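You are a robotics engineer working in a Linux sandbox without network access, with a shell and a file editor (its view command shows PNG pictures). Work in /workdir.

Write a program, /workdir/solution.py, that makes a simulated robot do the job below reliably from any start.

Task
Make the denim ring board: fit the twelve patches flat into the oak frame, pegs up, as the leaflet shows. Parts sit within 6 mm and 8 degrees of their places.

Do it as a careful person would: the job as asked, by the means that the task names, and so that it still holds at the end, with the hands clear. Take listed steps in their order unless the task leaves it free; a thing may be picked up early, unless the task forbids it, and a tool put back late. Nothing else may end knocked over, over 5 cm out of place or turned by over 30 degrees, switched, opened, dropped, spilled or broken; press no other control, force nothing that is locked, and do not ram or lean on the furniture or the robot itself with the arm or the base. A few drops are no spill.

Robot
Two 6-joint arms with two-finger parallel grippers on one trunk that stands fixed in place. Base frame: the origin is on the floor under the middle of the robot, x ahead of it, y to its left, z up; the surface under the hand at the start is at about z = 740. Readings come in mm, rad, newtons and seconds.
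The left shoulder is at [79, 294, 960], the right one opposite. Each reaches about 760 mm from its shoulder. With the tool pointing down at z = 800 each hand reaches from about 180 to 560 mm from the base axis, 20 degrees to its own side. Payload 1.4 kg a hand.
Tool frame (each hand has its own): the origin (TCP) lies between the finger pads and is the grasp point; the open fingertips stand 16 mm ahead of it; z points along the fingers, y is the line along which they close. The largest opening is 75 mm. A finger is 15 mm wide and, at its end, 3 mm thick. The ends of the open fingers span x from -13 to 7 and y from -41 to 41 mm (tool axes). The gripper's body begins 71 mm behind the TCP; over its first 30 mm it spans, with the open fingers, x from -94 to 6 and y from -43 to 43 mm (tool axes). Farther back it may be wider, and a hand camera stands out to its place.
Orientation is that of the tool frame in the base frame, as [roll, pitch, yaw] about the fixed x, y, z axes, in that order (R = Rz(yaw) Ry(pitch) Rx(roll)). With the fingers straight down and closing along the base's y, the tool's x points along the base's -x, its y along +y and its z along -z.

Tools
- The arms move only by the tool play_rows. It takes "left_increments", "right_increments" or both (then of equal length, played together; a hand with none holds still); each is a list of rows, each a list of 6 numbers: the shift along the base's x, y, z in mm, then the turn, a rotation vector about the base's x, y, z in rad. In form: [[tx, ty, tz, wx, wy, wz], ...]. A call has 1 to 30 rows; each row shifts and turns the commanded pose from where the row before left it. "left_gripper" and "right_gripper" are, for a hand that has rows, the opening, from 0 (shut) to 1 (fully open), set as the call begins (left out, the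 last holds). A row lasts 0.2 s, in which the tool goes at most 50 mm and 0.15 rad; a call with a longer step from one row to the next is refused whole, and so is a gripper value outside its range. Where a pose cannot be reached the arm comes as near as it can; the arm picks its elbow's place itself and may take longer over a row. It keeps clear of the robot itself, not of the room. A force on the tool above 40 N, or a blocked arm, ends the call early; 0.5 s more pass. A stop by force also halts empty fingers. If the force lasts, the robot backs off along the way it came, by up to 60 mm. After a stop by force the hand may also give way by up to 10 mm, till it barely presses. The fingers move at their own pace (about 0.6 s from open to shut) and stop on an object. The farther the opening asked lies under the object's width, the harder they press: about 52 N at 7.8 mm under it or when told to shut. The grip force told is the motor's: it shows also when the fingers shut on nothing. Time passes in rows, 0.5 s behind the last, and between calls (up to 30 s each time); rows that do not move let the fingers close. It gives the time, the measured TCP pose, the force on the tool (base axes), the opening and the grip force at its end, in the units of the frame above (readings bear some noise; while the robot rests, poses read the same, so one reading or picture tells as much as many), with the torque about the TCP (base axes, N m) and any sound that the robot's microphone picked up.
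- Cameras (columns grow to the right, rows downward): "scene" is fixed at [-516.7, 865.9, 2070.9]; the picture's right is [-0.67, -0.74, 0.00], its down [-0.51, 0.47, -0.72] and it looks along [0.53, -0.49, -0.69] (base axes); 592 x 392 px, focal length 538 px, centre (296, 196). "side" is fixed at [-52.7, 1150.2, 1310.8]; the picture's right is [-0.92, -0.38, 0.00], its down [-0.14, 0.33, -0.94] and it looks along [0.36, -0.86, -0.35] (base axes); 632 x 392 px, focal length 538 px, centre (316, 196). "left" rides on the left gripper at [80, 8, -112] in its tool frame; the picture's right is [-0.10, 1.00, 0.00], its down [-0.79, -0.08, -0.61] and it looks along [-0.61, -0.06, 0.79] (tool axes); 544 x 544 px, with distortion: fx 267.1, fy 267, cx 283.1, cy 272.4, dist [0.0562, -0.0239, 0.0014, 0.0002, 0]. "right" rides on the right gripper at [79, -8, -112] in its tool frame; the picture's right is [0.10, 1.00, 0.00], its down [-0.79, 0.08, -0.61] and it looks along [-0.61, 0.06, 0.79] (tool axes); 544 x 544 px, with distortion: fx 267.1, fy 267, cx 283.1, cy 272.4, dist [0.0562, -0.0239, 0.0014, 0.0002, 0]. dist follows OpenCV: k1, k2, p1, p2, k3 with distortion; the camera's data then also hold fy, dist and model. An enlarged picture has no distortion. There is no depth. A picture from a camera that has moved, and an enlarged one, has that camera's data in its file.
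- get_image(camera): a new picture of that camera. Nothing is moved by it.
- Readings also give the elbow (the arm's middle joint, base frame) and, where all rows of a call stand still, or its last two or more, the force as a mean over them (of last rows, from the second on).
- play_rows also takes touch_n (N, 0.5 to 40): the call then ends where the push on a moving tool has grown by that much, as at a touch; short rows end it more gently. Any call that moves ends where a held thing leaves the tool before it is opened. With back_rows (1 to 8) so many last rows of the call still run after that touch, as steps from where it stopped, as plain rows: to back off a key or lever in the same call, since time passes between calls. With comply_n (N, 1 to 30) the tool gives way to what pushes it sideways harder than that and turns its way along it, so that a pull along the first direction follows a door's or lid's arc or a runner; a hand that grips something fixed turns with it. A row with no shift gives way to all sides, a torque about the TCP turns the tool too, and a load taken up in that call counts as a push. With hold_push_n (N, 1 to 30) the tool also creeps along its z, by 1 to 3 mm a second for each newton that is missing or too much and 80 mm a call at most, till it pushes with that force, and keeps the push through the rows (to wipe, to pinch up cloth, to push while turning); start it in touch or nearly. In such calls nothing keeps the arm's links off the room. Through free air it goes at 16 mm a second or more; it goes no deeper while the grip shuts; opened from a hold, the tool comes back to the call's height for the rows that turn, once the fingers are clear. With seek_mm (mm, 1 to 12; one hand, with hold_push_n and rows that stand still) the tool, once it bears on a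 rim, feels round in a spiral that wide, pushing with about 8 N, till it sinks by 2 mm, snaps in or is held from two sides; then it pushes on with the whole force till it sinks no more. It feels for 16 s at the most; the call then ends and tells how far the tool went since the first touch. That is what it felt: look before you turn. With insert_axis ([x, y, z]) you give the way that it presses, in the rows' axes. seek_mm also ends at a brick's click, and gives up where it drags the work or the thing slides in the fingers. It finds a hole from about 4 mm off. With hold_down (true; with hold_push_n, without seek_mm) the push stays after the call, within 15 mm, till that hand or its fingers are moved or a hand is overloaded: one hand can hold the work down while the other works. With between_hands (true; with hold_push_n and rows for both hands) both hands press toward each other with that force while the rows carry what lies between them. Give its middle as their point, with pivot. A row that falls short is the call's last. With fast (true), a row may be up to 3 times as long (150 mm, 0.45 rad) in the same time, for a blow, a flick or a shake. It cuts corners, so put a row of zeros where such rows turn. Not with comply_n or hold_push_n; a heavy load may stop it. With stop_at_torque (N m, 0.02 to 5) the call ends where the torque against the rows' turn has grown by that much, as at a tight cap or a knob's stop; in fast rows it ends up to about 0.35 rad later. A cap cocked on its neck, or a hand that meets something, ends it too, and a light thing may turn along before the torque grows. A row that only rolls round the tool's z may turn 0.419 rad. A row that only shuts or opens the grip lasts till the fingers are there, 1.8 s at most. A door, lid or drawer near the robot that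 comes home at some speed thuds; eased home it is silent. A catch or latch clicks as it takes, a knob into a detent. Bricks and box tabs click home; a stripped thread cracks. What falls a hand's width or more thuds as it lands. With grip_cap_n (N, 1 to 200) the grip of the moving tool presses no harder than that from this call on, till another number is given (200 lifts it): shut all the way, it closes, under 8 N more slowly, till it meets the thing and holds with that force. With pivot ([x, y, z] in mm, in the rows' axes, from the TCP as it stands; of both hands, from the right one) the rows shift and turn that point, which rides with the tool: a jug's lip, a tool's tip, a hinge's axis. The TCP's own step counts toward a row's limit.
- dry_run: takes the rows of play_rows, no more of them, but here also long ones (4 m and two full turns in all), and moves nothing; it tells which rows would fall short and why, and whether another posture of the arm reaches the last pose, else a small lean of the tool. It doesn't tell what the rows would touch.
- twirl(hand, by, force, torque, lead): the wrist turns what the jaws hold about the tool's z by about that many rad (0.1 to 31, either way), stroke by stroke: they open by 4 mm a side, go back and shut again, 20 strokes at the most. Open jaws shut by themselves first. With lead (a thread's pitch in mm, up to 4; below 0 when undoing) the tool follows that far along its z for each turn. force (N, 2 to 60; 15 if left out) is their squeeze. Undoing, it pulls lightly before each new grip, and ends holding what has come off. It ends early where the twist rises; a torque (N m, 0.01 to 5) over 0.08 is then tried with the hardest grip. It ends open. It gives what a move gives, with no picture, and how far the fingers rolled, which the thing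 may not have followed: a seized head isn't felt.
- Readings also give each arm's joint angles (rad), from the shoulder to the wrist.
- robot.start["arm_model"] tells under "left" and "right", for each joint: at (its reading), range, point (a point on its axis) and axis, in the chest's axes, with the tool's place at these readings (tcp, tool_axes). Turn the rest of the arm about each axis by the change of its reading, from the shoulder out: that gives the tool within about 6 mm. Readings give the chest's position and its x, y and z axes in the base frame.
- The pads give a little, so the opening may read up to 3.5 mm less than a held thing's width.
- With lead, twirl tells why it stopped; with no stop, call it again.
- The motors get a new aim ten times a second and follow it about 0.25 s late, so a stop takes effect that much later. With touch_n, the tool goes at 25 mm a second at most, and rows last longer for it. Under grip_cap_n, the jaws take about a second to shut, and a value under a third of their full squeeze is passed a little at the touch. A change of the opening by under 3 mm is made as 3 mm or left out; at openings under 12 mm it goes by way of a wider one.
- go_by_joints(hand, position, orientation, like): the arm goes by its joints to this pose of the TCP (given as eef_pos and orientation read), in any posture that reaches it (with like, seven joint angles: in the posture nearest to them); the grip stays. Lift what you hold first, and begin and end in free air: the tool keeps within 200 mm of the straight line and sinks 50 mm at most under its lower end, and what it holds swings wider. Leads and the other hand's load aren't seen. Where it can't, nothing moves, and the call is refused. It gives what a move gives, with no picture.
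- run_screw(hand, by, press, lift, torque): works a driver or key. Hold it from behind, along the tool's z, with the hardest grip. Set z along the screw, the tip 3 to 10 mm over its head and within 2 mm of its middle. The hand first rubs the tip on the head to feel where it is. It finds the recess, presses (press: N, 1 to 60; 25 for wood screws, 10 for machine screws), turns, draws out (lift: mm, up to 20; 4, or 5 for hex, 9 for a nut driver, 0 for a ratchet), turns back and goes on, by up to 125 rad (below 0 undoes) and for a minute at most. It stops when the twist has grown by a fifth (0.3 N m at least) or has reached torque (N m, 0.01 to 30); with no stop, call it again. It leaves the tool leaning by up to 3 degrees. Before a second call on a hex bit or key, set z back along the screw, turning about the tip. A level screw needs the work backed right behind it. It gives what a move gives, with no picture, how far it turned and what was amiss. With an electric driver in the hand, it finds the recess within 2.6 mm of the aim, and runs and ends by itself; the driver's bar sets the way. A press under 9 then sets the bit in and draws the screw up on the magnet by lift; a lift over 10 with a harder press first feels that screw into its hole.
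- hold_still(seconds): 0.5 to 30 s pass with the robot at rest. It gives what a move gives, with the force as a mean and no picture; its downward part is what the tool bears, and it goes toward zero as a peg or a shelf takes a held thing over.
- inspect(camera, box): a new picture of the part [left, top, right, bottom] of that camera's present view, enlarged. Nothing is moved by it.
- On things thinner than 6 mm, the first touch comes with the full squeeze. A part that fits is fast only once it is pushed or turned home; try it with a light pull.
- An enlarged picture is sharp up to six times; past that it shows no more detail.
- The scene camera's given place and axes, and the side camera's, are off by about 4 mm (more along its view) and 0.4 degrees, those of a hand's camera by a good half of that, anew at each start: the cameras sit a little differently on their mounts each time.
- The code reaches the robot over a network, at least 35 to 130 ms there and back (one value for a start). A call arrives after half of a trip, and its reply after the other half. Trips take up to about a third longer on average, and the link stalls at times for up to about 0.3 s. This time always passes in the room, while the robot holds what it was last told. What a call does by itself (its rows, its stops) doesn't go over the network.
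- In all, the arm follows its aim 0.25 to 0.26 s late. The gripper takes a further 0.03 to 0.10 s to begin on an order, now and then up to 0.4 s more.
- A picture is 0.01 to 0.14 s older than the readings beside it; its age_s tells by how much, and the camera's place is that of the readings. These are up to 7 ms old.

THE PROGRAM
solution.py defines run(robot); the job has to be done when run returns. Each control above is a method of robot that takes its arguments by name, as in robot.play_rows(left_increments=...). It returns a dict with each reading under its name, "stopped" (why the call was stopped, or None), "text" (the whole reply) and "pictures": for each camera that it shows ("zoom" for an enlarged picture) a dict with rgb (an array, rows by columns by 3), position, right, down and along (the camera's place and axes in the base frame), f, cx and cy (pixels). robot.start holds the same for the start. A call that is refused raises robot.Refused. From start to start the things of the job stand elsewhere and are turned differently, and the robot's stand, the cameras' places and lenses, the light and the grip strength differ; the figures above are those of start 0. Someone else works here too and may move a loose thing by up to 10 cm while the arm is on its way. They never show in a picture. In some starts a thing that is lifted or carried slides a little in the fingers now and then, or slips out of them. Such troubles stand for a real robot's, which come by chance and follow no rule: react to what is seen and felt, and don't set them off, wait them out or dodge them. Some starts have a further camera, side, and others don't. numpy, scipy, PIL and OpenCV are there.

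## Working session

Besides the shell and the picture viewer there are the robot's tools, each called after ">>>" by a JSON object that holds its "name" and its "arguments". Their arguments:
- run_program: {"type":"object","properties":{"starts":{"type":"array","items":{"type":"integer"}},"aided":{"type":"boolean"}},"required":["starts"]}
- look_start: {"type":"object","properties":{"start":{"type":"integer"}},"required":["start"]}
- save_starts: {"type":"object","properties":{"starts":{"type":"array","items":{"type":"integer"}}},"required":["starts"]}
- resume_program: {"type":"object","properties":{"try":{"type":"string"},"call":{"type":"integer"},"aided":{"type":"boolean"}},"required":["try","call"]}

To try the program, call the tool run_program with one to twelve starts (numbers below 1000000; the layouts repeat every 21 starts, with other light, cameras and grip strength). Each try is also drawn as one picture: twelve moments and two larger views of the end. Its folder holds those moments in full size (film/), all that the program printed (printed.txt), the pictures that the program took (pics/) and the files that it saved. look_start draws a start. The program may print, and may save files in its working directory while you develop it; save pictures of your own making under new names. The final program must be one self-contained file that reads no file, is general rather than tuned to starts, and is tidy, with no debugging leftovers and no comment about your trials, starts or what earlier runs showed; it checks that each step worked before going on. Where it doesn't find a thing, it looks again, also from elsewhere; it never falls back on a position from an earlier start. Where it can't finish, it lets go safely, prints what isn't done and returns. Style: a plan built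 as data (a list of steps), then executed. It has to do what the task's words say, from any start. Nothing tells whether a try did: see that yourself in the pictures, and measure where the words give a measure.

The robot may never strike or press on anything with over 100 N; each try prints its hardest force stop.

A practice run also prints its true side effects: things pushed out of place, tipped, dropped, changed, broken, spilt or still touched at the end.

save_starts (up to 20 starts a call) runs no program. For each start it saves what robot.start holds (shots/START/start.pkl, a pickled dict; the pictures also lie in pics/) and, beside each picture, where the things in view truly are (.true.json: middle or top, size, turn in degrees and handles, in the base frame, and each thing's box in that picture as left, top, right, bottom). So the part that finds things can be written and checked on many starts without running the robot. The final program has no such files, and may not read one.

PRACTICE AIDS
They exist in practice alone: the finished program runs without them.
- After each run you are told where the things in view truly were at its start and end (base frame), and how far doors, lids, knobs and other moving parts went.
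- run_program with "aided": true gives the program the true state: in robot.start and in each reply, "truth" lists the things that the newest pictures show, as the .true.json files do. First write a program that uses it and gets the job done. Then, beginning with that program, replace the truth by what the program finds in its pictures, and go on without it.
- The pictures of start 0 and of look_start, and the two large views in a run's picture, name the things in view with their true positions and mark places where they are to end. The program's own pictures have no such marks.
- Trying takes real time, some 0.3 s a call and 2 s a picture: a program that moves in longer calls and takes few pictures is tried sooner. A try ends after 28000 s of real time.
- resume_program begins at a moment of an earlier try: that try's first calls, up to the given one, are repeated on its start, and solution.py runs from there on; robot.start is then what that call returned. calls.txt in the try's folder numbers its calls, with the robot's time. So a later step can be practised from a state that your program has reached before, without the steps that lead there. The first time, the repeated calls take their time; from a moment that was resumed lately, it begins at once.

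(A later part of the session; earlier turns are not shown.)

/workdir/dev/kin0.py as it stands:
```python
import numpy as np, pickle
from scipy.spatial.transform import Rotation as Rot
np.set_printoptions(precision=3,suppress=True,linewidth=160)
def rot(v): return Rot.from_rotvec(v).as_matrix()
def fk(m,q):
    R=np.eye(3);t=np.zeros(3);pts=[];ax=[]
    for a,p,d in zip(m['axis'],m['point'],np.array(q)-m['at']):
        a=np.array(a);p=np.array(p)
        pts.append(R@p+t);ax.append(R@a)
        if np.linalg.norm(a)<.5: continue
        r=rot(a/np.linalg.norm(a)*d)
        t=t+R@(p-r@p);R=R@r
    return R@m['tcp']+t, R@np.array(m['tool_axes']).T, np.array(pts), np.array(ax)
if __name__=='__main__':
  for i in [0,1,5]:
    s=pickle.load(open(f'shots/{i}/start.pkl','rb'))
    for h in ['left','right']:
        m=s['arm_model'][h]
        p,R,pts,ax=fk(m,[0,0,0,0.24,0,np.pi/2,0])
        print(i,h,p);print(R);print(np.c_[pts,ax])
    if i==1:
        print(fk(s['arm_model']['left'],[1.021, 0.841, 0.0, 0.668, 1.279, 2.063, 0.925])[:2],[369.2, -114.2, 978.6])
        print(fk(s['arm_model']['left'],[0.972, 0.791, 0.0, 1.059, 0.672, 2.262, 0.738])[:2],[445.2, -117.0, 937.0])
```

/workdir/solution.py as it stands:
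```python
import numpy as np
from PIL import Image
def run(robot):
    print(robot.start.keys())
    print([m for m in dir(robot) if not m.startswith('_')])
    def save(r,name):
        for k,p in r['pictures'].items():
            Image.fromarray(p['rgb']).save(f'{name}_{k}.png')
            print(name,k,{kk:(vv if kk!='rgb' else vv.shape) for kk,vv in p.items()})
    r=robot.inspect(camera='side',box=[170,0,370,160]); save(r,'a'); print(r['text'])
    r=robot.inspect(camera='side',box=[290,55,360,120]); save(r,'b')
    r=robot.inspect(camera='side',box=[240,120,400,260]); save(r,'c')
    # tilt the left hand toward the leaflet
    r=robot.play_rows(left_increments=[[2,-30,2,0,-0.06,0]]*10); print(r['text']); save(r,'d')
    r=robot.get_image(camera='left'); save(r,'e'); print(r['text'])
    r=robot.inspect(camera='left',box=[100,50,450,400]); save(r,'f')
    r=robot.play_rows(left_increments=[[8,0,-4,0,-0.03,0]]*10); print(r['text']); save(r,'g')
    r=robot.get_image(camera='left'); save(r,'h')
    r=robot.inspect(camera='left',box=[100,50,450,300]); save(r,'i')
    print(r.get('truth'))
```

```bash
cd /workdir; cat > dev/kin.py <<'E'
import numpy as np, pickle
from kin0 import fk, rot
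np.set_printoptions(precision=3,suppress=True,linewidth=200)
UP,FORE,WR,HAND,OFF=264.0,252.3,73.9,166.3,44.0
def tool_R(az,tilt):
    return rot([0,0,az])@rot([0,-tilt,0])@np.diag([-1.,1,-1])
def ik(hand,p,R):
    s=1 if hand=='left' else -1
    W=np.asarray(p,float)-HAND*R[:,2]-OFF*R[:,0]-[60,300*s,960]
    a=np.arctan2(W[1],W[0]); er=np.array([np.cos(a),np.sin(a),0]); et=np.array([-er[1],er[0],0])
    z=R[:,2]
    side=np.arcsin(np.clip(z@et,-1,1)); pit=np.arctan2(z@er,z[2])%(2*np.pi)  # from up toward forward
    r=W@er-20-WR*np.sin(pit); h=W[2]-WR*np.cos(pit)
    d=np.hypot(r,h); c=(d*d-UP**2-FORE**2)/(2*UP*FORE)
    bend=np.arccos(np.clip(c,-1,1))
    q2=np.arctan2(r,h)-np.arctan2(FORE*np.sin(bend),UP+FORE*np.cos(bend))
    q3=bend+0.24
    q4=pit-q2-q3
    x0=np.cos(pit)*er-np.sin(pit)*np.array([0,0,1.]); y0=np.cross(z,x0)
    roll=np.arctan2(R[:,0]@y0,R[:,0]@x0)
    return np.array([-s*a,q2,0,q3,q4,np.pi/2-s*side,-s*roll]),UP+FORE-d
LO=np.array([-2.58309,-1.53589,-1,0.03491,-1.53589,0.03491,-2.05949]);HI=np.array([3.01942,2.05949,1,3.05433,1.53589,3.10669,2.05949])
if __name__=='__main__':
    s=pickle.load(open('../shots/1/start.pkl','rb'))
    for h in ['left','right']:
        for q in ([1.021, 0.841, 0.0, 0.668, 1.279, 2.063, 0.925],[-.3,.5,0,1.4,.6,1.1,-1.5]):
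            p,R,_,_=fk(s['arm_model'][h],q); print(q,ik(h,p+[0,0,960],R))
    print('rows r, cols az; entries: feasible tilt range (z=770 and z=820)')
    azs=range(0,181,20)
    print('    ',''.join(f'{a:>11d}' for a in azs))
    for r in list(range(160,760,30))+[720,730,740,750]:
        row=''
        for az in azs:
            ok=[]
            for t in range(-30,76,1):
                good=True
                for z in (770,):
                    q,sl=ik('left',[60+r,300,z],tool_R(np.radians(az),np.radians(t)))
                    good&=sl>3 and (q>LO+.03).all() and (q<HI-.03).all()
                if good: ok.append(t)
            row+=f'{ok[0]:5d}..{ok[-1]:<4d}' if ok else '      -    '
        print(f'{r:4d}',row)
E
cd dev; python3 kin.py
```

```text
[1.021, 0.841, 0.0, 0.668, 1.279, 2.063, 0.925] (array([1.021, 0.841, 0.   , 0.669, 1.279, 1.079, 0.925]), np.float64(11.813808540609102))
[-0.3, 0.5, 0, 1.4, 0.6, 1.1, -1.5] (array([-0.3  ,  0.5  ,  0.   ,  1.4  ,  0.6  ,  2.042, -1.5  ]), np.float64(84.41078984070009))
[1.021, 0.841, 0.0, 0.668, 1.279, 2.063, 0.925] (array([1.021, 0.84 , 0.   , 0.671, 1.278, 1.079, 0.925]), np.float64(11.918531151412651))
[-0.3, 0.5, 0, 1.4, 0.6, 1.1, -1.5] (array([-0.3  ,  0.5  ,  0.   ,  1.399,  0.6  ,  2.042, -1.5  ]), np.float64(84.31196949576866))
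rows r, cols az; entries: feasible tilt range (z=770 and z=820)
               0         20         40         60         80        100        120        140        160        180
 160   -30..24    -30..25    -30..69    -30..57    -30..43    -30..28    -30..10    -12..-11       -          -    
 190   -30..30    -30..32    -30..75    -30..64    -30..48    -30..30    -30..9     -30..-16       -          -    
 220   -30..37    -30..40    -30..75    -30..70    -30..52    -30..32    -30..9     -30..-23       -          -    
 250   -30..44    -30..48    -30..75    -30..75    -30..55    -30..34    -30..8         -          -          -    
 280   -30..54    -30..60    -30..75    -30..75    -30..58    -30..35    -30..7         -          -          -    
 310   -30..60    -30..63    -30..75    -30..75    -30..61    -30..37    -30..6         -          -          -    
 340   -30..63    -30..66    -30..75    -30..75    -30..64    -30..38    -30..6         -          -          -    
 370   -26..66    -27..69    -30..75    -30..75    -30..66    -30..40    -30..5         -          -          -    
 400   -20..69    -21..72    -26..75    -30..75    -30..68    -30..41    -30..4         -          -          -    
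 430   -14..72    -15..75    -19..75    -29..75    -30..70    -30..42    -30..4         -          -          -    
 460    -6..75     -7..75    -11..75    -19..75    -30..72    -30..43    -30..3         -          -          -    
 490     1..75      1..75     -1..75     -7..75    -24..74    -30..41    -30..2         -          -          -    
 520     8..75      8..75      8..75      6..75     -1..69    -30..21    -30..2         -          -          -    
 550    15..75     16..75     17..75     20..75        -          -      -30..0         -          -          -    
 580    22..75     23..75     26..75     36..75        -          -      -30..-17       -          -          -    
 610    30..75     31..75     36..75     53..75        -          -          -          -          -          -    
 640    37..75     39..75     46..75     72..75        -          -          -          -          -          -    
 670    45..75     47..75     57..75        -          -          -          -          -          -          -    
 700    54..75     57..75     73..75        -          -          -          -          -          -          -    
 730    65..75     71..75        -          -          -          -          -          -          -          -    
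 720    61..75     66..75        -          -          -          -          -          -          -          -    
 730    65..75     71..75        -          -          -          -          -          -          -          -    
 740    71..75        -          -          -          -          -          -          -          -          -    
 750       -          -          -          -          -          -          -          -          -          -    
```

```bash
cd /workdir; sed -i 's/np.pi\/2-s\*side/np.pi\/2+s*side/' dev/kin.py; cat > dev/base0.py <<'E'
import numpy as np, pickle, time
from scipy.spatial.transform import Rotation as Rot
np.set_printoptions(precision=2,suppress=True,linewidth=200)
def rot(v): return Rot.from_rotvec(np.array(v,float)).as_matrix()
def rv(R): return Rot.from_matrix(R).as_rotvec()
def tool_R(az,tilt): return rot([0,0,az])@rot([0,-tilt,0])@np.diag([-1.,1,-1])
D=np.radians
class Rig:
    def __init__(s,robot):
        s.r=robot; s.last=robot.start; s.cmd={h:s.pose(h) for h in ('left','right')}; s.n=0
    def pose(s,h):
        return np.array(s.last[h+'_eef_pos'],float),Rot.from_euler('xyz',s.last[h+'_orientation']).as_matrix()
    def move(s,h,p,R,step=30,turn=.12,grip=None,wait=0,frm=None,**kw):
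        p0,R0=frm or s.cmd[h]; d=np.array(p,float)-p0; w=rv(R@R0.T)
        n=int(max(1,np.ceil(np.linalg.norm(d)/step),np.ceil(np.linalg.norm(w)/turn)))
        rows=[[*map(float,d/n),*map(float,w/n)]]*n+[[0.]*6]*wait
        for i in range(0,len(rows),30):
            a={h+'_increments':rows[i:i+30],**kw}
            if grip is not None: a[h+'_gripper']=grip
            s.last=s.r.play_rows(**a)
            if s.last['stopped']: print('STOP',s.last['stopped']); break
        s.cmd[h]=(np.array(p,float),R)
        q,Q=s.pose(h)
        print(f"t={s.last['t']} {h} cmd",np.array(p,float),'err',q-p,np.degrees(rv(Q@R.T)),'F',s.last[h+'_contact_force'],'w',s.last[h+'_grip_width'])
        return s.last
    def shot(s,name,cam,box=None):
        r=s.r.inspect(camera=cam,box=[int(b) for b in box]) if box is not None else s.r.get_image(camera=cam)
        d=dict(r); d['before']={k:v for k,v in s.last.items() if k!='pictures'}
        pickle.dump(d,open(f'{name}.pkl','wb'))
        return list(r['pictures'].values())[0]
def proj(c,P):
    d=np.array(P,float)-c['position']; z=d@c['along']
    return np.stack([d@c['right']/z*c['f']+c['cx'],d@c['down']/z*c['f']+c['cy']],-1)
E
cat > dev/e2.py <<'E'
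def run(robot):
    g=Rig(robot)
    T=robot.start['truth']
    g.move('left',[230,520,1020],tool_R(D(30),0))
    g.move('right',[150,-600,1020],tool_R(D(-50),0))
    c=robot.start['pictures']['side']
    for i,t in enumerate(T):
        if 'patch' in t['name']:
            u,v=proj(c,t['centre']); g.shot(f'piece{i}','side',[u-40,v-30,u+40,v+30])
    for k,(dx,dy) in enumerate([(-1,-1),(-1,1),(1,-1),(1,1)]):
        u,v=proj(c,[510+dx*90,-120+dy*115,758]); g.shot(f'corner{k}','side',[u-40,v-30,u+40,v+30])
    g.move('right',[400,-250,950],tool_R(0,D(35)))
    g.move('right',[660,-250,925],tool_R(0,D(47)))
    c=g.shot('l0','right')
    u,v=proj(c,[775,-255,805])
    g.shot('l1','right',[u-90,v-90,u+90,v+90])
    g.move('right',[660,-120,925],tool_R(0,D(47)))
    c=g.shot('l2','right')
    g.shot('l3','right',[u-90,v-90,u+90,v+90])
    g.move('right',[560,-120,1025],tool_R(0,D(55)))
    c=g.shot('l4','right')
    g.shot('l5','right',[u-130,v-130,u+130,v+130])
E
cat dev/base0.py dev/e2.py > solution.py
```

```text
(no output)
```

>>> {"name": "run_program", "arguments": {"starts": [1], "aided": true}}

```text
start 1: the program ran to its end; ended at 16 s after 28 calls; force stops 0; side effects: none; picture: runs/003_start1/film.png
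truly, at the start (base frame, mm): dark denim patch middle [544.0, -309.0, 758.0], turned 47.0 degrees; pale denim patch middle [659.0, 107.0, 758.0], turned -146.0 degrees; grey denim patch middle [579.0, -421.0, 758.0], turned -59.0 degrees; cream denim patch middle [445.0, 82.0, 758.0], turned 147.0 degrees; grey denim patch middle [752.0, 239.0, 758.0], turned 126.0 degrees; cream denim patch middle [473.0, -477.0, 758.0], turned -70.0 degrees; dark denim patch middle [551.0, 145.0, 758.0], turned -78.0 degrees; pale denim patch middle [310.0, -401.0, 758.0], turned 26.0 degrees; pale denim patch middle [427.0, -346.0, 758.0], turned 160.0 degrees; dark denim patch middle [548.0, 278.0, 758.0], turned 46.0 degrees; cream denim patch middle [720.0, -449.0, 758.0], turned 20.0 degrees; grey denim patch middle [332.0, 101.0, 758.0], turned 96.0 degrees; red square mop pad middle [480.0, 495.0, 753.0], turned -100.0 degrees; oak frame middle [510.0, -120.0, 749.0], turned -90.0 degrees; red square mop pad middle [555.0, 492.0, 753.0], turned -76.0 degrees
truly, at the end (base frame, mm): dark denim patch middle [544.0, -309.0, 758.0], turned 47.0 degrees; pale denim patch middle [659.0, 107.0, 758.0], turned -146.0 degrees; grey denim patch middle [579.0, -421.0, 758.0], turned -59.0 degrees; cream denim patch middle [445.0, 82.0, 758.0], turned 147.0 degrees; grey denim patch middle [752.0, 239.0, 758.0], turned 126.0 degrees; cream denim patch middle [473.0, -477.0, 758.0], turned -70.0 degrees; dark denim patch middle [551.0, 145.0, 758.0], turned -78.0 degrees; pale denim patch middle [310.0, -401.0, 758.0], turned 26.0 degrees; pale denim patch middle [427.0, -346.0, 758.0], turned 160.0 degrees; dark denim patch middle [548.0, 278.0, 758.0], turned 46.0 degrees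; cream denim patch middle [720.0, -449.0, 758.0], turned 20.0 degrees; grey denim patch middle [332.0, 101.0, 758.0], turned 96.0 degrees; oak frame middle [510.0, -120.0, 749.0], turned -90.0 degrees; leaflet middle [824.0, -120.0, 873.0], turned -90.0 degrees; red square mop pad middle [480.0, 495.0, 753.0], turned -100.0 degrees; teal square mop pad middle [477.0, 570.0, 753.0], turned -82.0 degrees
t=3.2 left cmd [ 230.  520. 1020.] err [ 0.6 -0.4  0.4] [ 0.32 -0.14  0.23] F [-1.9, -2.6, -1.7] w 75.0
t=5.3 right cmd [ 150. -600. 1020.] err [-0.6  0.7 -0.2] [-0.38  0.1   0.29] F [-1.7, 5.4, -3.5] w 75.0
t=10.1 right cmd [ 400. -250.  950.] err [-1.9 -0.7  1.1] [ 0.26 -0.01  0.22] F [3.3, -0.1, 2.0] w 75.0
t=12.5 right cmd [ 660. -250.  925.] err [-0.5  1.1  3.1] [ 0.06 -0.21 -0.14] F [-10.8, 0.0, -2.0] w 75.0
t=14.2 right cmd [ 660. -120.  925.] err [-0.4 -1.4  1.9] [ 0.14 -0.33  0.24] F [-13.0, -4.6, -2.9] w 75.0
t=15.9 right cmd [ 560. -120. 1025.] err [ 1.9 -0.8  0.2] [0.12 0.28 0.37] F [4.2, 1.9, 1.3] w 75.0
```

```bash
cd /workdir; cat > dev/mont.py <<'E'
import sys,pickle,numpy as np,cv2
from PIL import Image
def load(f):
    if f.endswith('.pkl'):
        d=pickle.load(open(f,'rb')); return list(d['pictures'].values())[0]['rgb']
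    return np.array(Image.open(f).convert('RGB'))
def mont(ims,cols,out='/workdir/tmp/m.png',scale=1,labels=None):
    ims=[cv2.resize(i,None,fx=scale,fy=scale,interpolation=cv2.INTER_AREA if scale<1 else cv2.INTER_CUBIC) for i in ims]
    H=max(i.shape[0] for i in ims); W=max(i.shape[1] for i in ims); R=-(-len(ims)//cols)
    M=np.zeros((R*H,cols*W,3),np.uint8)
    for k,im in enumerate(ims):
        im=im.copy()
        if labels: cv2.putText(im,labels[k],(4,16),0,.5,(255,0,0),1)
        M[(k//cols)*H:(k//cols)*H+im.shape[0],(k%cols)*W:(k%cols)*W+im.shape[1]]=im
    Image.fromarray(M).save(out)
if __name__=='__main__':
    cols=int(sys.argv[1]); sc=float(sys.argv[2]); fs=sys.argv[3:]
    mont([load(f) for f in fs],cols,scale=sc,labels=[f.split('/')[-1][:-4] for f in fs])
E
python3 dev/mont.py 3 1 runs/003_start1/l?.pkl; cp tmp/m.png tmp/m2.png; python3 dev/mont.py 4 .7 runs/003_start1/piece?.pkl runs/003_start1/piece1?.pkl runs/003_start1/corner?.pkl
```

```text
(no output)
```

View /workdir/tmp/m2.png

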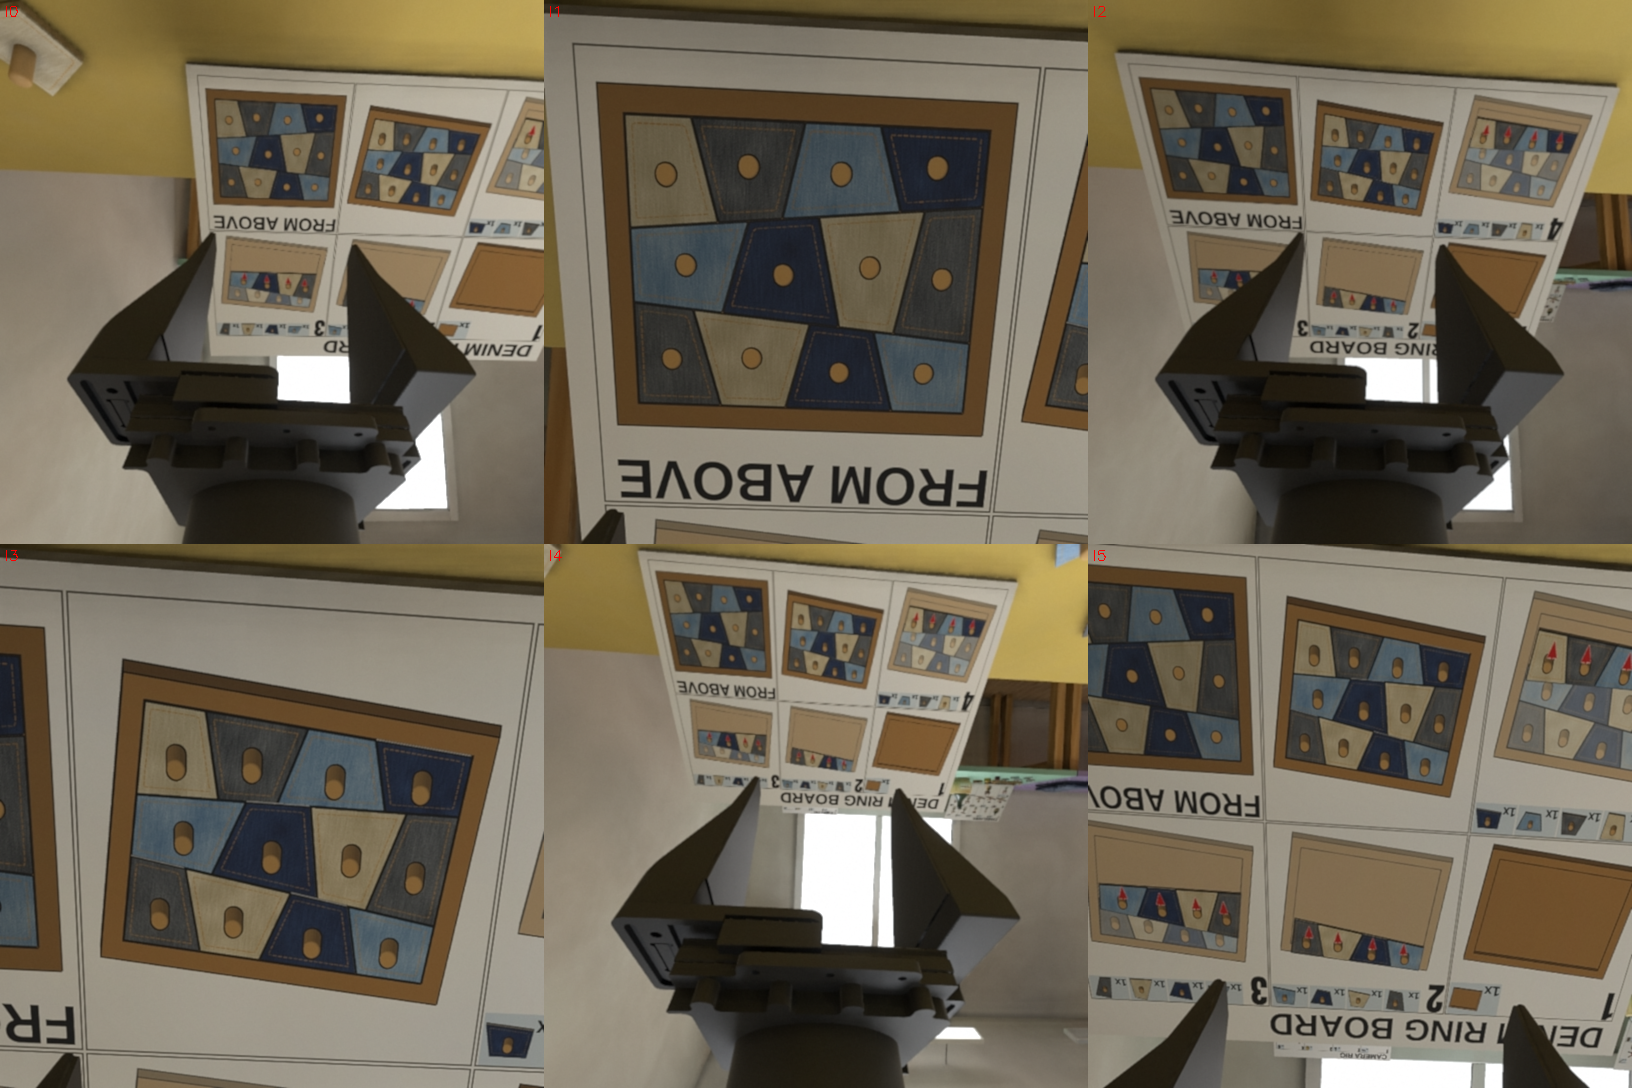

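View /workdir/tmp/m.png

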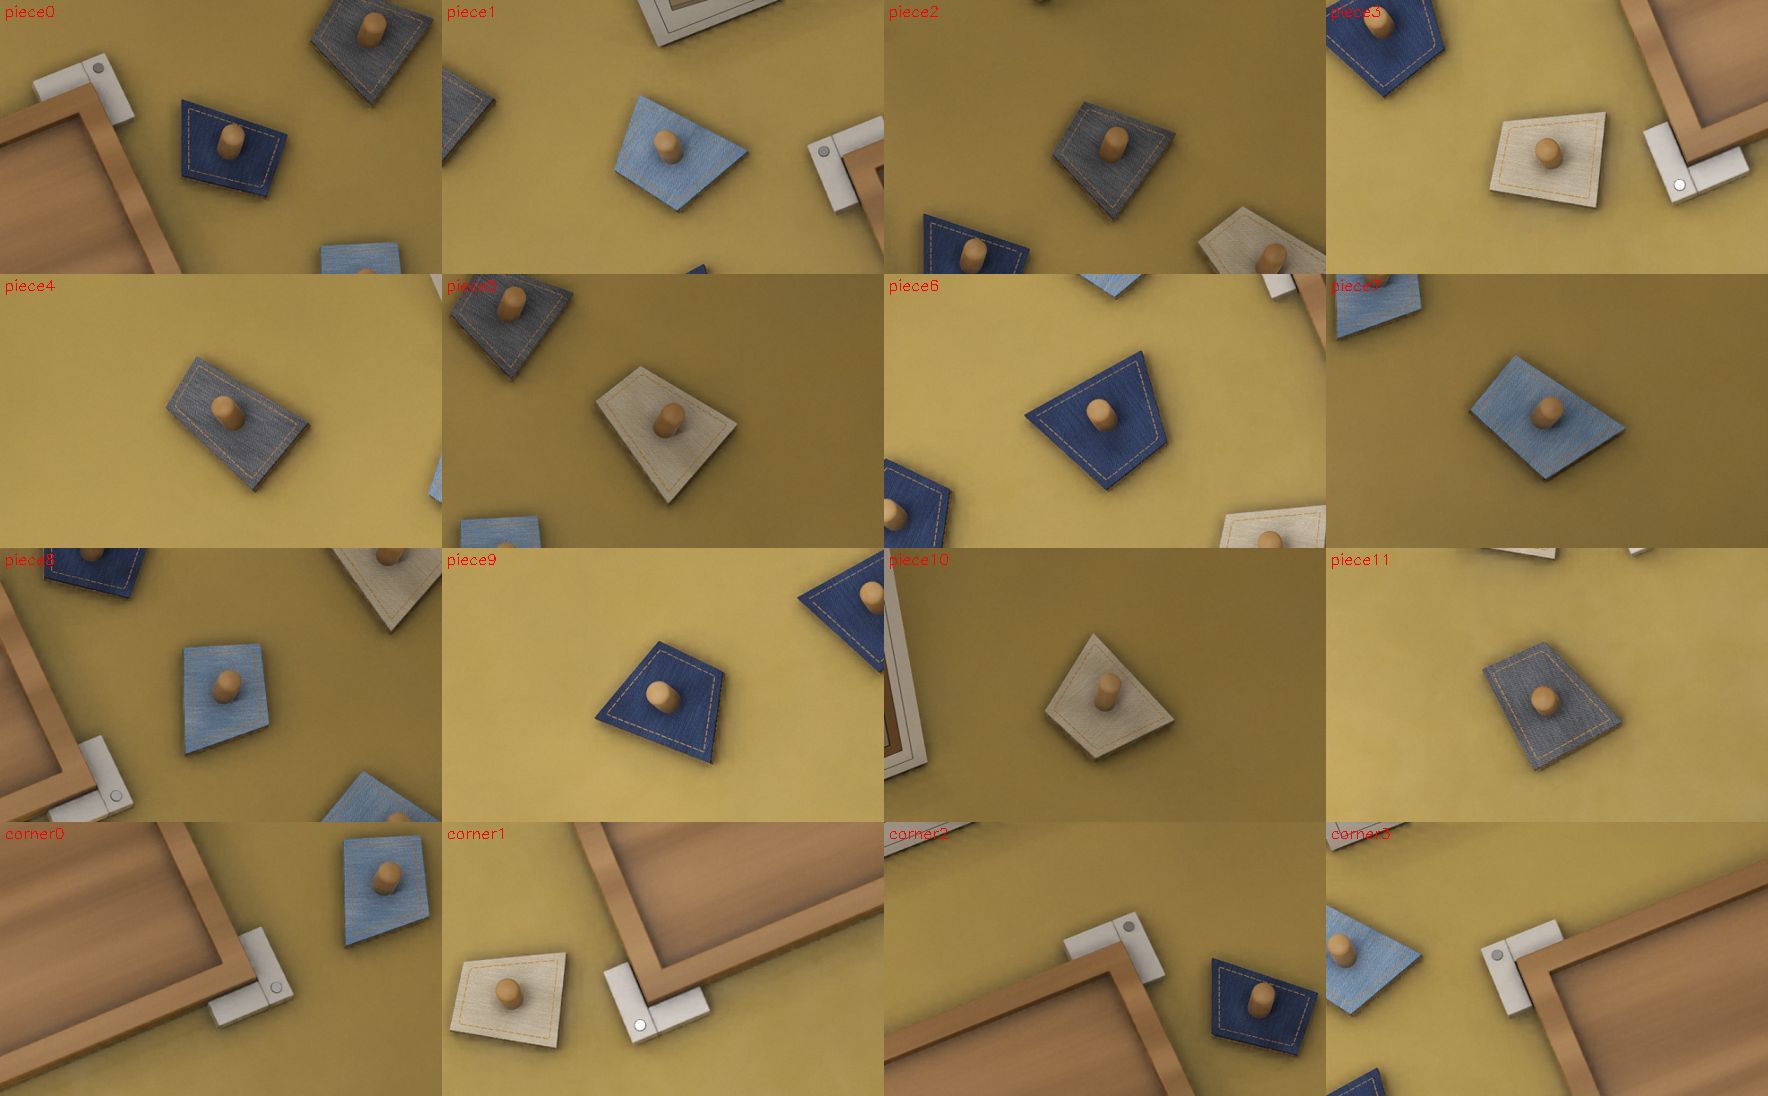

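```bash
cd /workdir/dev; cat > leaf.py <<'E'
import pickle,numpy as np,cv2
from PIL import Image
from scipy.ndimage import map_coordinates
np.set_printoptions(precision=2,suppress=True,linewidth=200)
im=list(pickle.load(open('../runs/003_start1/l1.pkl','rb'))['pictures'].values())[0]['rgb'].astype(float)
g=im.mean(2)
def ridge(a,b,w=4):
    a=np.array(a,float);b=np.array(b,float);d=(b-a)/np.linalg.norm(b-a);n=np.array([-d[1],d[0]])
    t=np.linspace(.08,.92,60);s=np.arange(-w,w+.01,.1)
    P=a+(b-a)*t[:,None,None]+n*s[None,:,None]
    v=map_coordinates(g,[P[...,1],P[...,0]],order=3)
    o=s[v.argmin(1)]
    k=np.polyfit(t,o,1)
    return np.cross([*(a+n*k[1]),1],[*(b+n*(k[0]+k[1])),1])
C=[(53,83),(474,102),(438,436),(73,424)]
L=[ridge(C[i],C[(i+1)%4]) for i in range(4)]
X=[np.cross(L[i-1],L[i]) for i in range(4)];X=np.array([x[:2]/x[2] for x in X]);print(X)
# picture is upside down: first corner = near right
W=np.array([(132,-104),(-132,-104),(-132,104),(132,104)],float)
S=6
dst=np.c_[(W[:,0]+140)*S,(112-W[:,1])*S]
H=cv2.getPerspectiveTransform(X.astype('f'),dst.astype('f'))
r=cv2.warpPerspective(im.astype('uint8'),H,(280*S,224*S),flags=cv2.INTER_CUBIC)
np.save('../tmp/rect.npy',r)
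Image.fromarray(np.clip(r*1.6,0,255).astype('uint8')).save('../tmp/m.png')
E
python3 leaf.py
```

```text
[[ 52.79  82.57]
 [472.82 103.47]
 [437.11 435.26]
 [ 73.97 423.62]]
```

View /workdir/tmp/m.png

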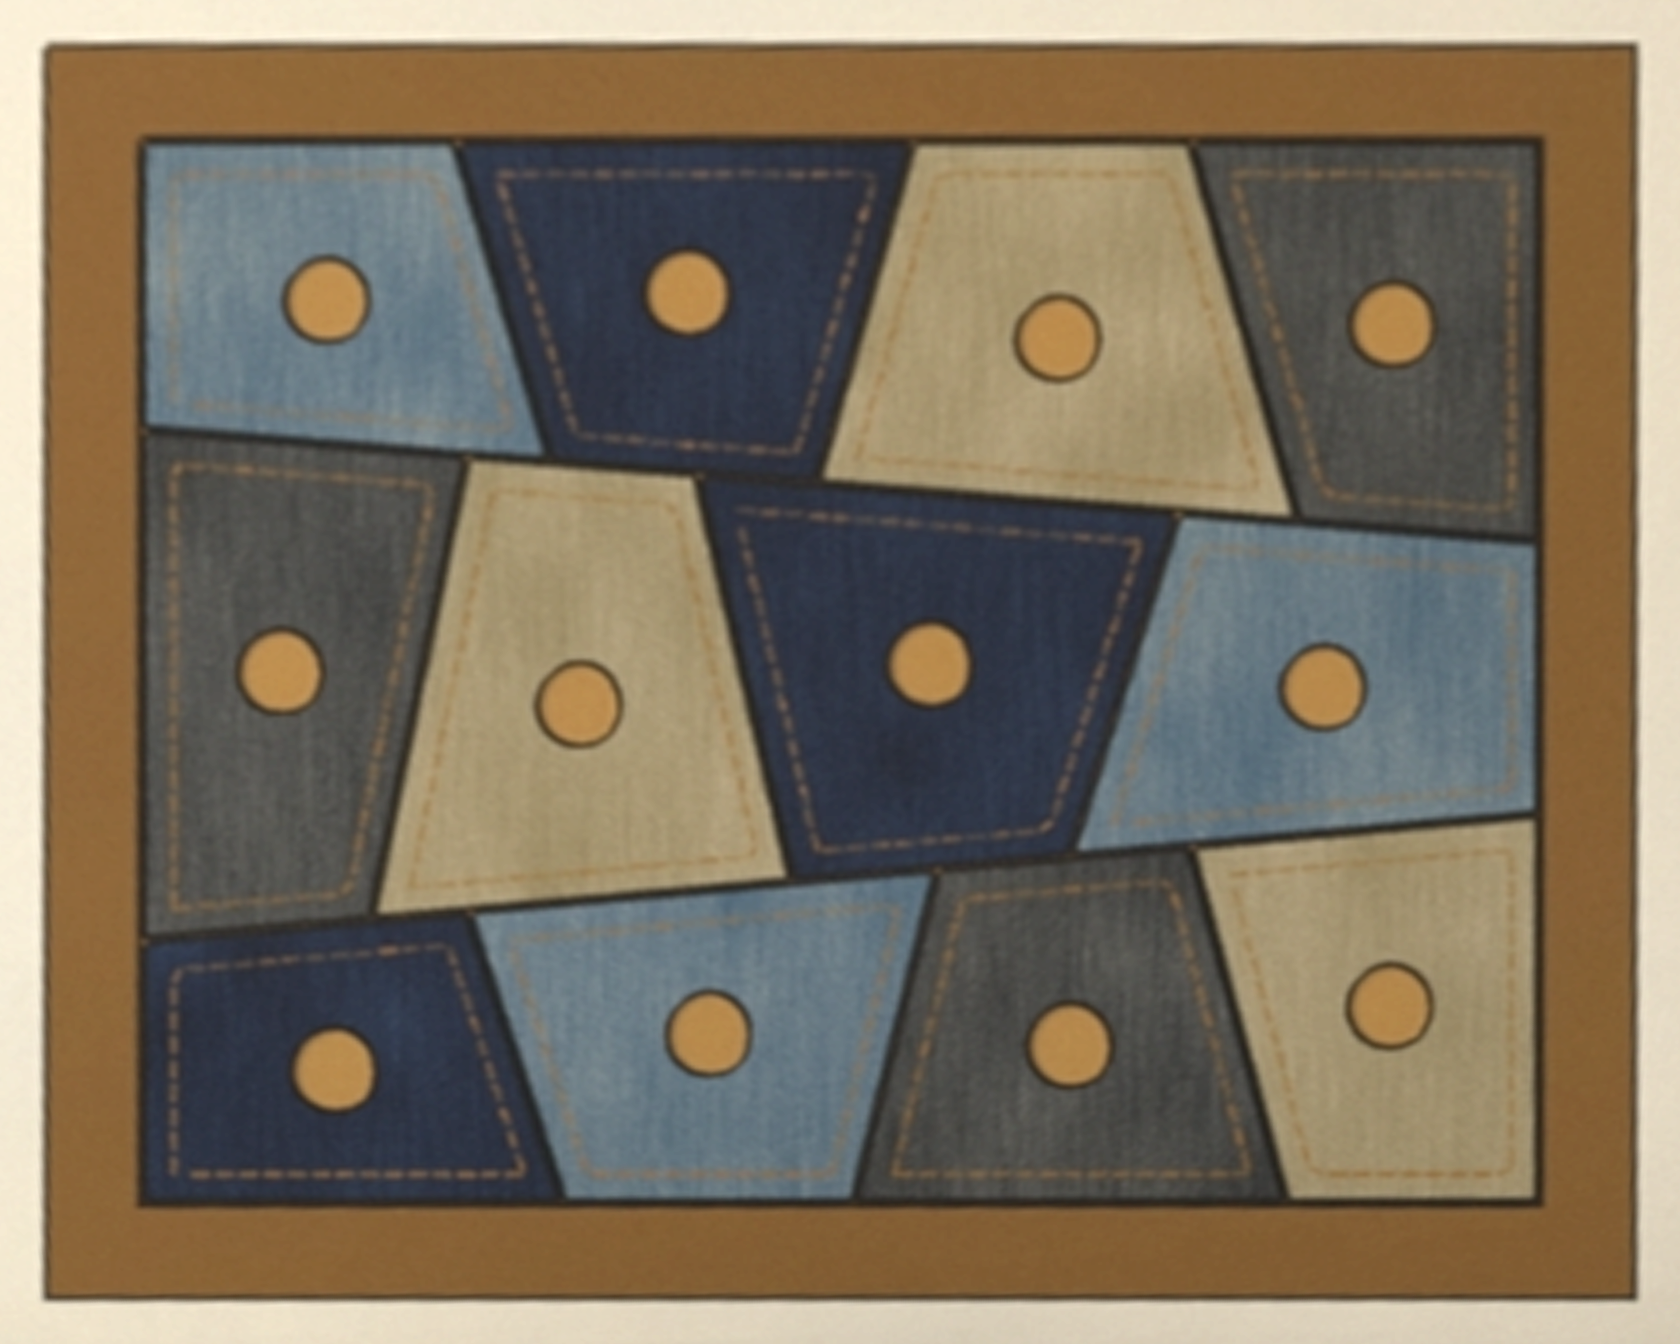

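```bash
cd /workdir/dev; cat > leaf2.py <<'E'
import pickle,numpy as np,cv2,json
from scipy.ndimage import map_coordinates, gaussian_filter
from scipy.optimize import least_squares
np.set_printoptions(precision=2,suppress=True,linewidth=200)
r=np.load('../tmp/rect.npy').astype(float); S=6
mm=lambda p:np.array([p[0]/S-140,112-p[1]/S])
def samp(P): # mm -> rgb
    return np.stack([map_coordinates(r[...,c],[(112-P[...,1])*S,(P[...,0]+140)*S],order=1) for c in range(3)],-1)
def ridge(a,b,segs=None):
    a=mm(a);b=mm(b);d=(b-a)/np.linalg.norm(b-a);n=np.array([-d[1],d[0]])
    t=np.linspace(.06,.94,80);s=np.arange(-2.2,2.21,.05)
    P=a+(b-a)*t[:,None,None]+n*s[None,:,None]
    v=gaussian_filter(samp(P),(1,0,0))
    # model: left colour | dark band | right colour, blurred
    from scipy.special import erf
    out=[]
    for prof in v:
        def res(x):
            c,w,sg=x
            A=.5*(1-erf((s-c+w/2)/sg/1.414));B=.5*(1+erf((s-c-w/2)/sg/1.414));M=1-A-B
            y=prof-M[:,None]*np.array([16,15,13.])
            X=np.c_[A,B];k=np.linalg.lstsq(X,y,rcond=None)[0]
            return (X@k-y).ravel()
        out.append(least_squares(res,[0,1.3,.4],bounds=([-1.5,.3,.2],[1.5,2.5,.8])).x)
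    out=np.array(out);k=np.polyfit(t,out[:,0],1)
    for _ in range(3):
        e=out[:,0]-np.polyval(k,t);ok=abs(e)<2.5*np.median(abs(e))*1.48;k=np.polyfit(t[ok],out[ok,0],1)
    A=a+n*k[1];B=b+n*(k[0]+k[1])
    print(A,B,'width',np.median(out[:,1]).round(2),'rms',e[ok].std().round(3))
    return np.cross([*A,1],[*B,1])
left=ridge((142,140),(142,1203));right=ridge((1540,140),(1540,1203));top=ridge((142,140),(1540,140));bot=ridge((142,1203),(1540,1203))
h1=ridge((142,940),(1540,813));h2=ridge((142,428),(1540,540))
rows=[[left,ridge((470,912),(565,1203)),ridge((937,870),(852,1203)),ridge((1193,845),(1287,1203)),right],
      [left,ridge((466,456),(373,918)),ridge((697,474),(792,880)),ridge((1180,512),(1073,856)),right],
      [left,ridge((456,140),(549,460)),ridge((914,140),(818,482)),ridge((1192,140),(1299,520)),right]]
H=[bot,h1,h2,top]
X=lambda a,b:(lambda x:x[:2]/x[2])(np.cross(a,b))
cells=[]
for i in range(3):
    for j in range(4):
        q=np.array([X(H[i],rows[i][j]),X(H[i],rows[i][j+1]),X(H[i+1],rows[i][j+1]),X(H[i+1],rows[i][j])]);cells.append(q)
        M=cv2.moments(q.astype('f'));c=np.array([M['m10'],M['m01']])/M['m00']
        # peg
        xs=np.arange(-10,10.01,.1);P=c+np.stack(np.meshgrid(xs,xs),-1);v=samp(P);m=(v[...,0]-v[...,2]>45)&(v[...,0]-v[...,1]>14)
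        print(len(cells)-1,q.ravel(),'size',np.ptp(q,axis=0),'centroid',c,'mean',q.mean(0),'peg',P[m].mean(0),'dia',(2*np.sqrt(m.sum()*.01/np.pi)).round(2))
np.save('../tmp/cells.npy',cells)
E
python3 leaf2.py
```

```text
[-116.45   88.67] [-116.41  -88.5 ] width 1.32 rms 0.035
[116.44  88.67] [116.38 -88.5 ] width 1.41 rms 0.021
[-116.33   88.65] [116.67  88.6 ] width 1.32 rms 0.027
[-116.33  -88.52] [116.67 -88.37] width 1.35 rms 0.04
[-116.34  -44.54] [116.68 -23.69] width 1.25 rms 0.089
[-116.34   40.56] [116.66  21.89] width 1.33 rms 0.061
[-61.93 -40.09] [-45.88 -88.52] width 1.28 rms 0.035
[ 16.07 -32.97] [  2.04 -88.51] width 1.37 rms 0.032
[ 58.27 -28.98] [ 74.39 -88.53] width 1.58 rms 0.027
[-62.21  35.98] [-78.15 -40.94] width 1.38 rms 0.031
[-24.12  32.93] [ -8.12 -34.69] width 1.42 rms 0.03
[56.6  26.69] [ 38.52 -30.57] width 0.96 rms 0.094
[-64.36  88.56] [-48.45  35.35] width 1.33 rms 0.04
[12.3  88.68] [-3.79 31.7 ] width 1.22 rms 0.05
[58.29 88.56] [76.27 25.27] width 1.6 rms 0.033
0 [-116.41  -88.52  -45.9   -88.47  -62.07  -39.68 -116.42  -44.55] size [70.52 48.84] centroid [-84.43 -66.22] mean [-85.2  -65.31] peg [-84.25 -66.34] dia 12.23
1 [-45.9  -88.47   2.06 -88.44  16.14 -32.68 -62.07 -39.68] size [78.21 55.79] centroid [-21.95 -60.2 ] mean [-22.44 -62.32] peg [-21.83 -60.33] dia 12.1
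2 [  2.06 -88.44  74.35 -88.39  58.25 -28.92  16.14 -32.68] size [72.29 59.53] centroid [ 38.14 -62.12] mean [ 37.7  -59.61] peg [ 38.38 -62.23] dia 12.23
3 [ 74.35 -88.39 116.38 -88.37 116.4  -23.71  58.25 -28.92] size [58.15 64.68] centroid [ 91.41 -55.61] mean [ 91.35 -57.35] peg [ 91.72 -55.72] dia 12.38
4 [-116.42  -44.55  -78.19  -41.13  -62.16   36.22 -116.44   40.57] size [54.27 85.12] centroid [-93.42   0.24] mean [-93.3   -2.22] peg [-93.19   0.02] dia 12.35
5 [-78.19 -41.13  -8.08 -34.85 -24.17  33.18 -62.16  36.22] size [70.11 77.35] centroid [-43.67  -5.26] mean [-43.15  -1.65] peg [-43.38  -5.44] dia 12.6
6 [ -8.08 -34.85  38.48 -30.69  56.61  26.7  -24.17  33.18] size [80.78 68.03] centroid [14.91  1.42] mean [15.71 -1.41] peg [15.02  1.28] dia 12.24
7 [ 38.48 -30.69 116.4  -23.71 116.42  21.91  56.61  26.7 ] size [77.94 57.39] centroid [80.52 -2.47] mean [81.98 -1.45] peg [80.58 -2.6 ] dia 12.11
8 [-116.44   40.57  -48.38   35.12  -64.38   88.64 -116.45   88.65] size [68.07 53.53] centroid [-85.77  62.15] mean [-86.41  63.24] peg [-85.5   61.95] dia 12.15
9 [-48.38  35.12  -3.83  31.55  12.28  88.62 -64.38  88.64] size [76.66 57.09] centroid [-25.66  63.41] mean [-26.08  60.98] peg [-25.41  63.21] dia 12.31
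10 [-3.83 31.55 76.31 25.13 58.27 88.62 12.28 88.62] size [80.14 63.5 ] centroid [36.21 55.74] mean [35.76 58.48] peg [36.4  55.57] dia 12.71
11 [ 76.31  25.13 116.42  21.91 116.44  88.6   58.27  88.62] size [58.17 66.7 ] centroid [91.82 58.11] mean [91.86 56.06] peg [92.13 57.89] dia 12.33
```

```bash
cd /workdir; cat >> dev/base0.py <<'E'
UP,FORE,WR,HAND,OFF=264.0,252.3,73.9,166.3,44.0
def ik(hand,p,R):
    s=1 if hand=='left' else -1
    W=np.asarray(p,float)-HAND*R[:,2]-OFF*R[:,0]-[60,300*s,960]
    a=np.arctan2(W[1],W[0]); er=np.array([np.cos(a),np.sin(a),0]); et=np.array([-er[1],er[0],0])
    z=R[:,2]
    side=np.arcsin(np.clip(z@et,-1,1)); pit=np.arctan2(z@er,z[2])%(2*np.pi)
    r=W@er-20-WR*np.sin(pit); h=W[2]-WR*np.cos(pit)
    d=np.hypot(r,h); c=(d*d-UP**2-FORE**2)/(2*UP*FORE)
    bend=np.arccos(np.clip(c,-1,1))
    q2=np.arctan2(r,h)-np.arctan2(FORE*np.sin(bend),UP+FORE*np.cos(bend))
    q3=bend+0.24
    q4=pit-q2-q3
    x0=np.cos(pit)*er-np.sin(pit)*np.array([0,0,1.]); y0=np.cross(z,x0)
    roll=np.arctan2(R[:,0]@y0,R[:,0]@x0)
    return np.array([-s*a,q2,0,q3,q4,np.pi/2+s*side,-s*roll]),UP+FORE-d
LO=np.array([-2.58309,-1.53589,-1,0.03491,-1.53589,0.03491,-2.05949]);HI=np.array([3.01942,2.05949,1,3.05433,1.53589,3.10669,2.05949])
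def okpose(h,p,R,m=.1):
    q,sl=ik(h,p,R); return sl>4 and (q>LO+m).all() and (q<HI-m).all()
E
cat > dev/e3.py <<'E'
def run(robot):
    g=Rig(robot); rng=np.random.default_rng(1)
    fr=[t for t in robot.start['truth'] if t['name']=='oak frame']
    F=np.array(fr[0]['centre'])
    for h,s in (('left',1),('right',-1)):
        g.move(h,[250,450*s,1000],tool_R(D(20*s),0))
    for h,s in (('left',1),('right',-1)):
        n=0
        while n<16:
            az=D(-s*rng.uniform(-35,95)); tl=D(rng.uniform(-10,40)); R=tool_R(az,tl)
            d=R@[-.3,0,.95]; dist=rng.uniform(250,420)
            p=F-d*dist-R@[80,0,-112]
            if p[2]<840 or p[0]>560 or p[0]<230 or not okpose(h,p,R): continue
            g.move(h,p,R,grip=1. if n%2 else 0.19,wait=1); g.shot(f'{h}{n:02d}',h); n+=1
        g.move(h,[250,450*s,1000],tool_R(D(20*s),0))
E
cat dev/base0.py dev/e3.py > solution.py
```

```text
(no output)
```

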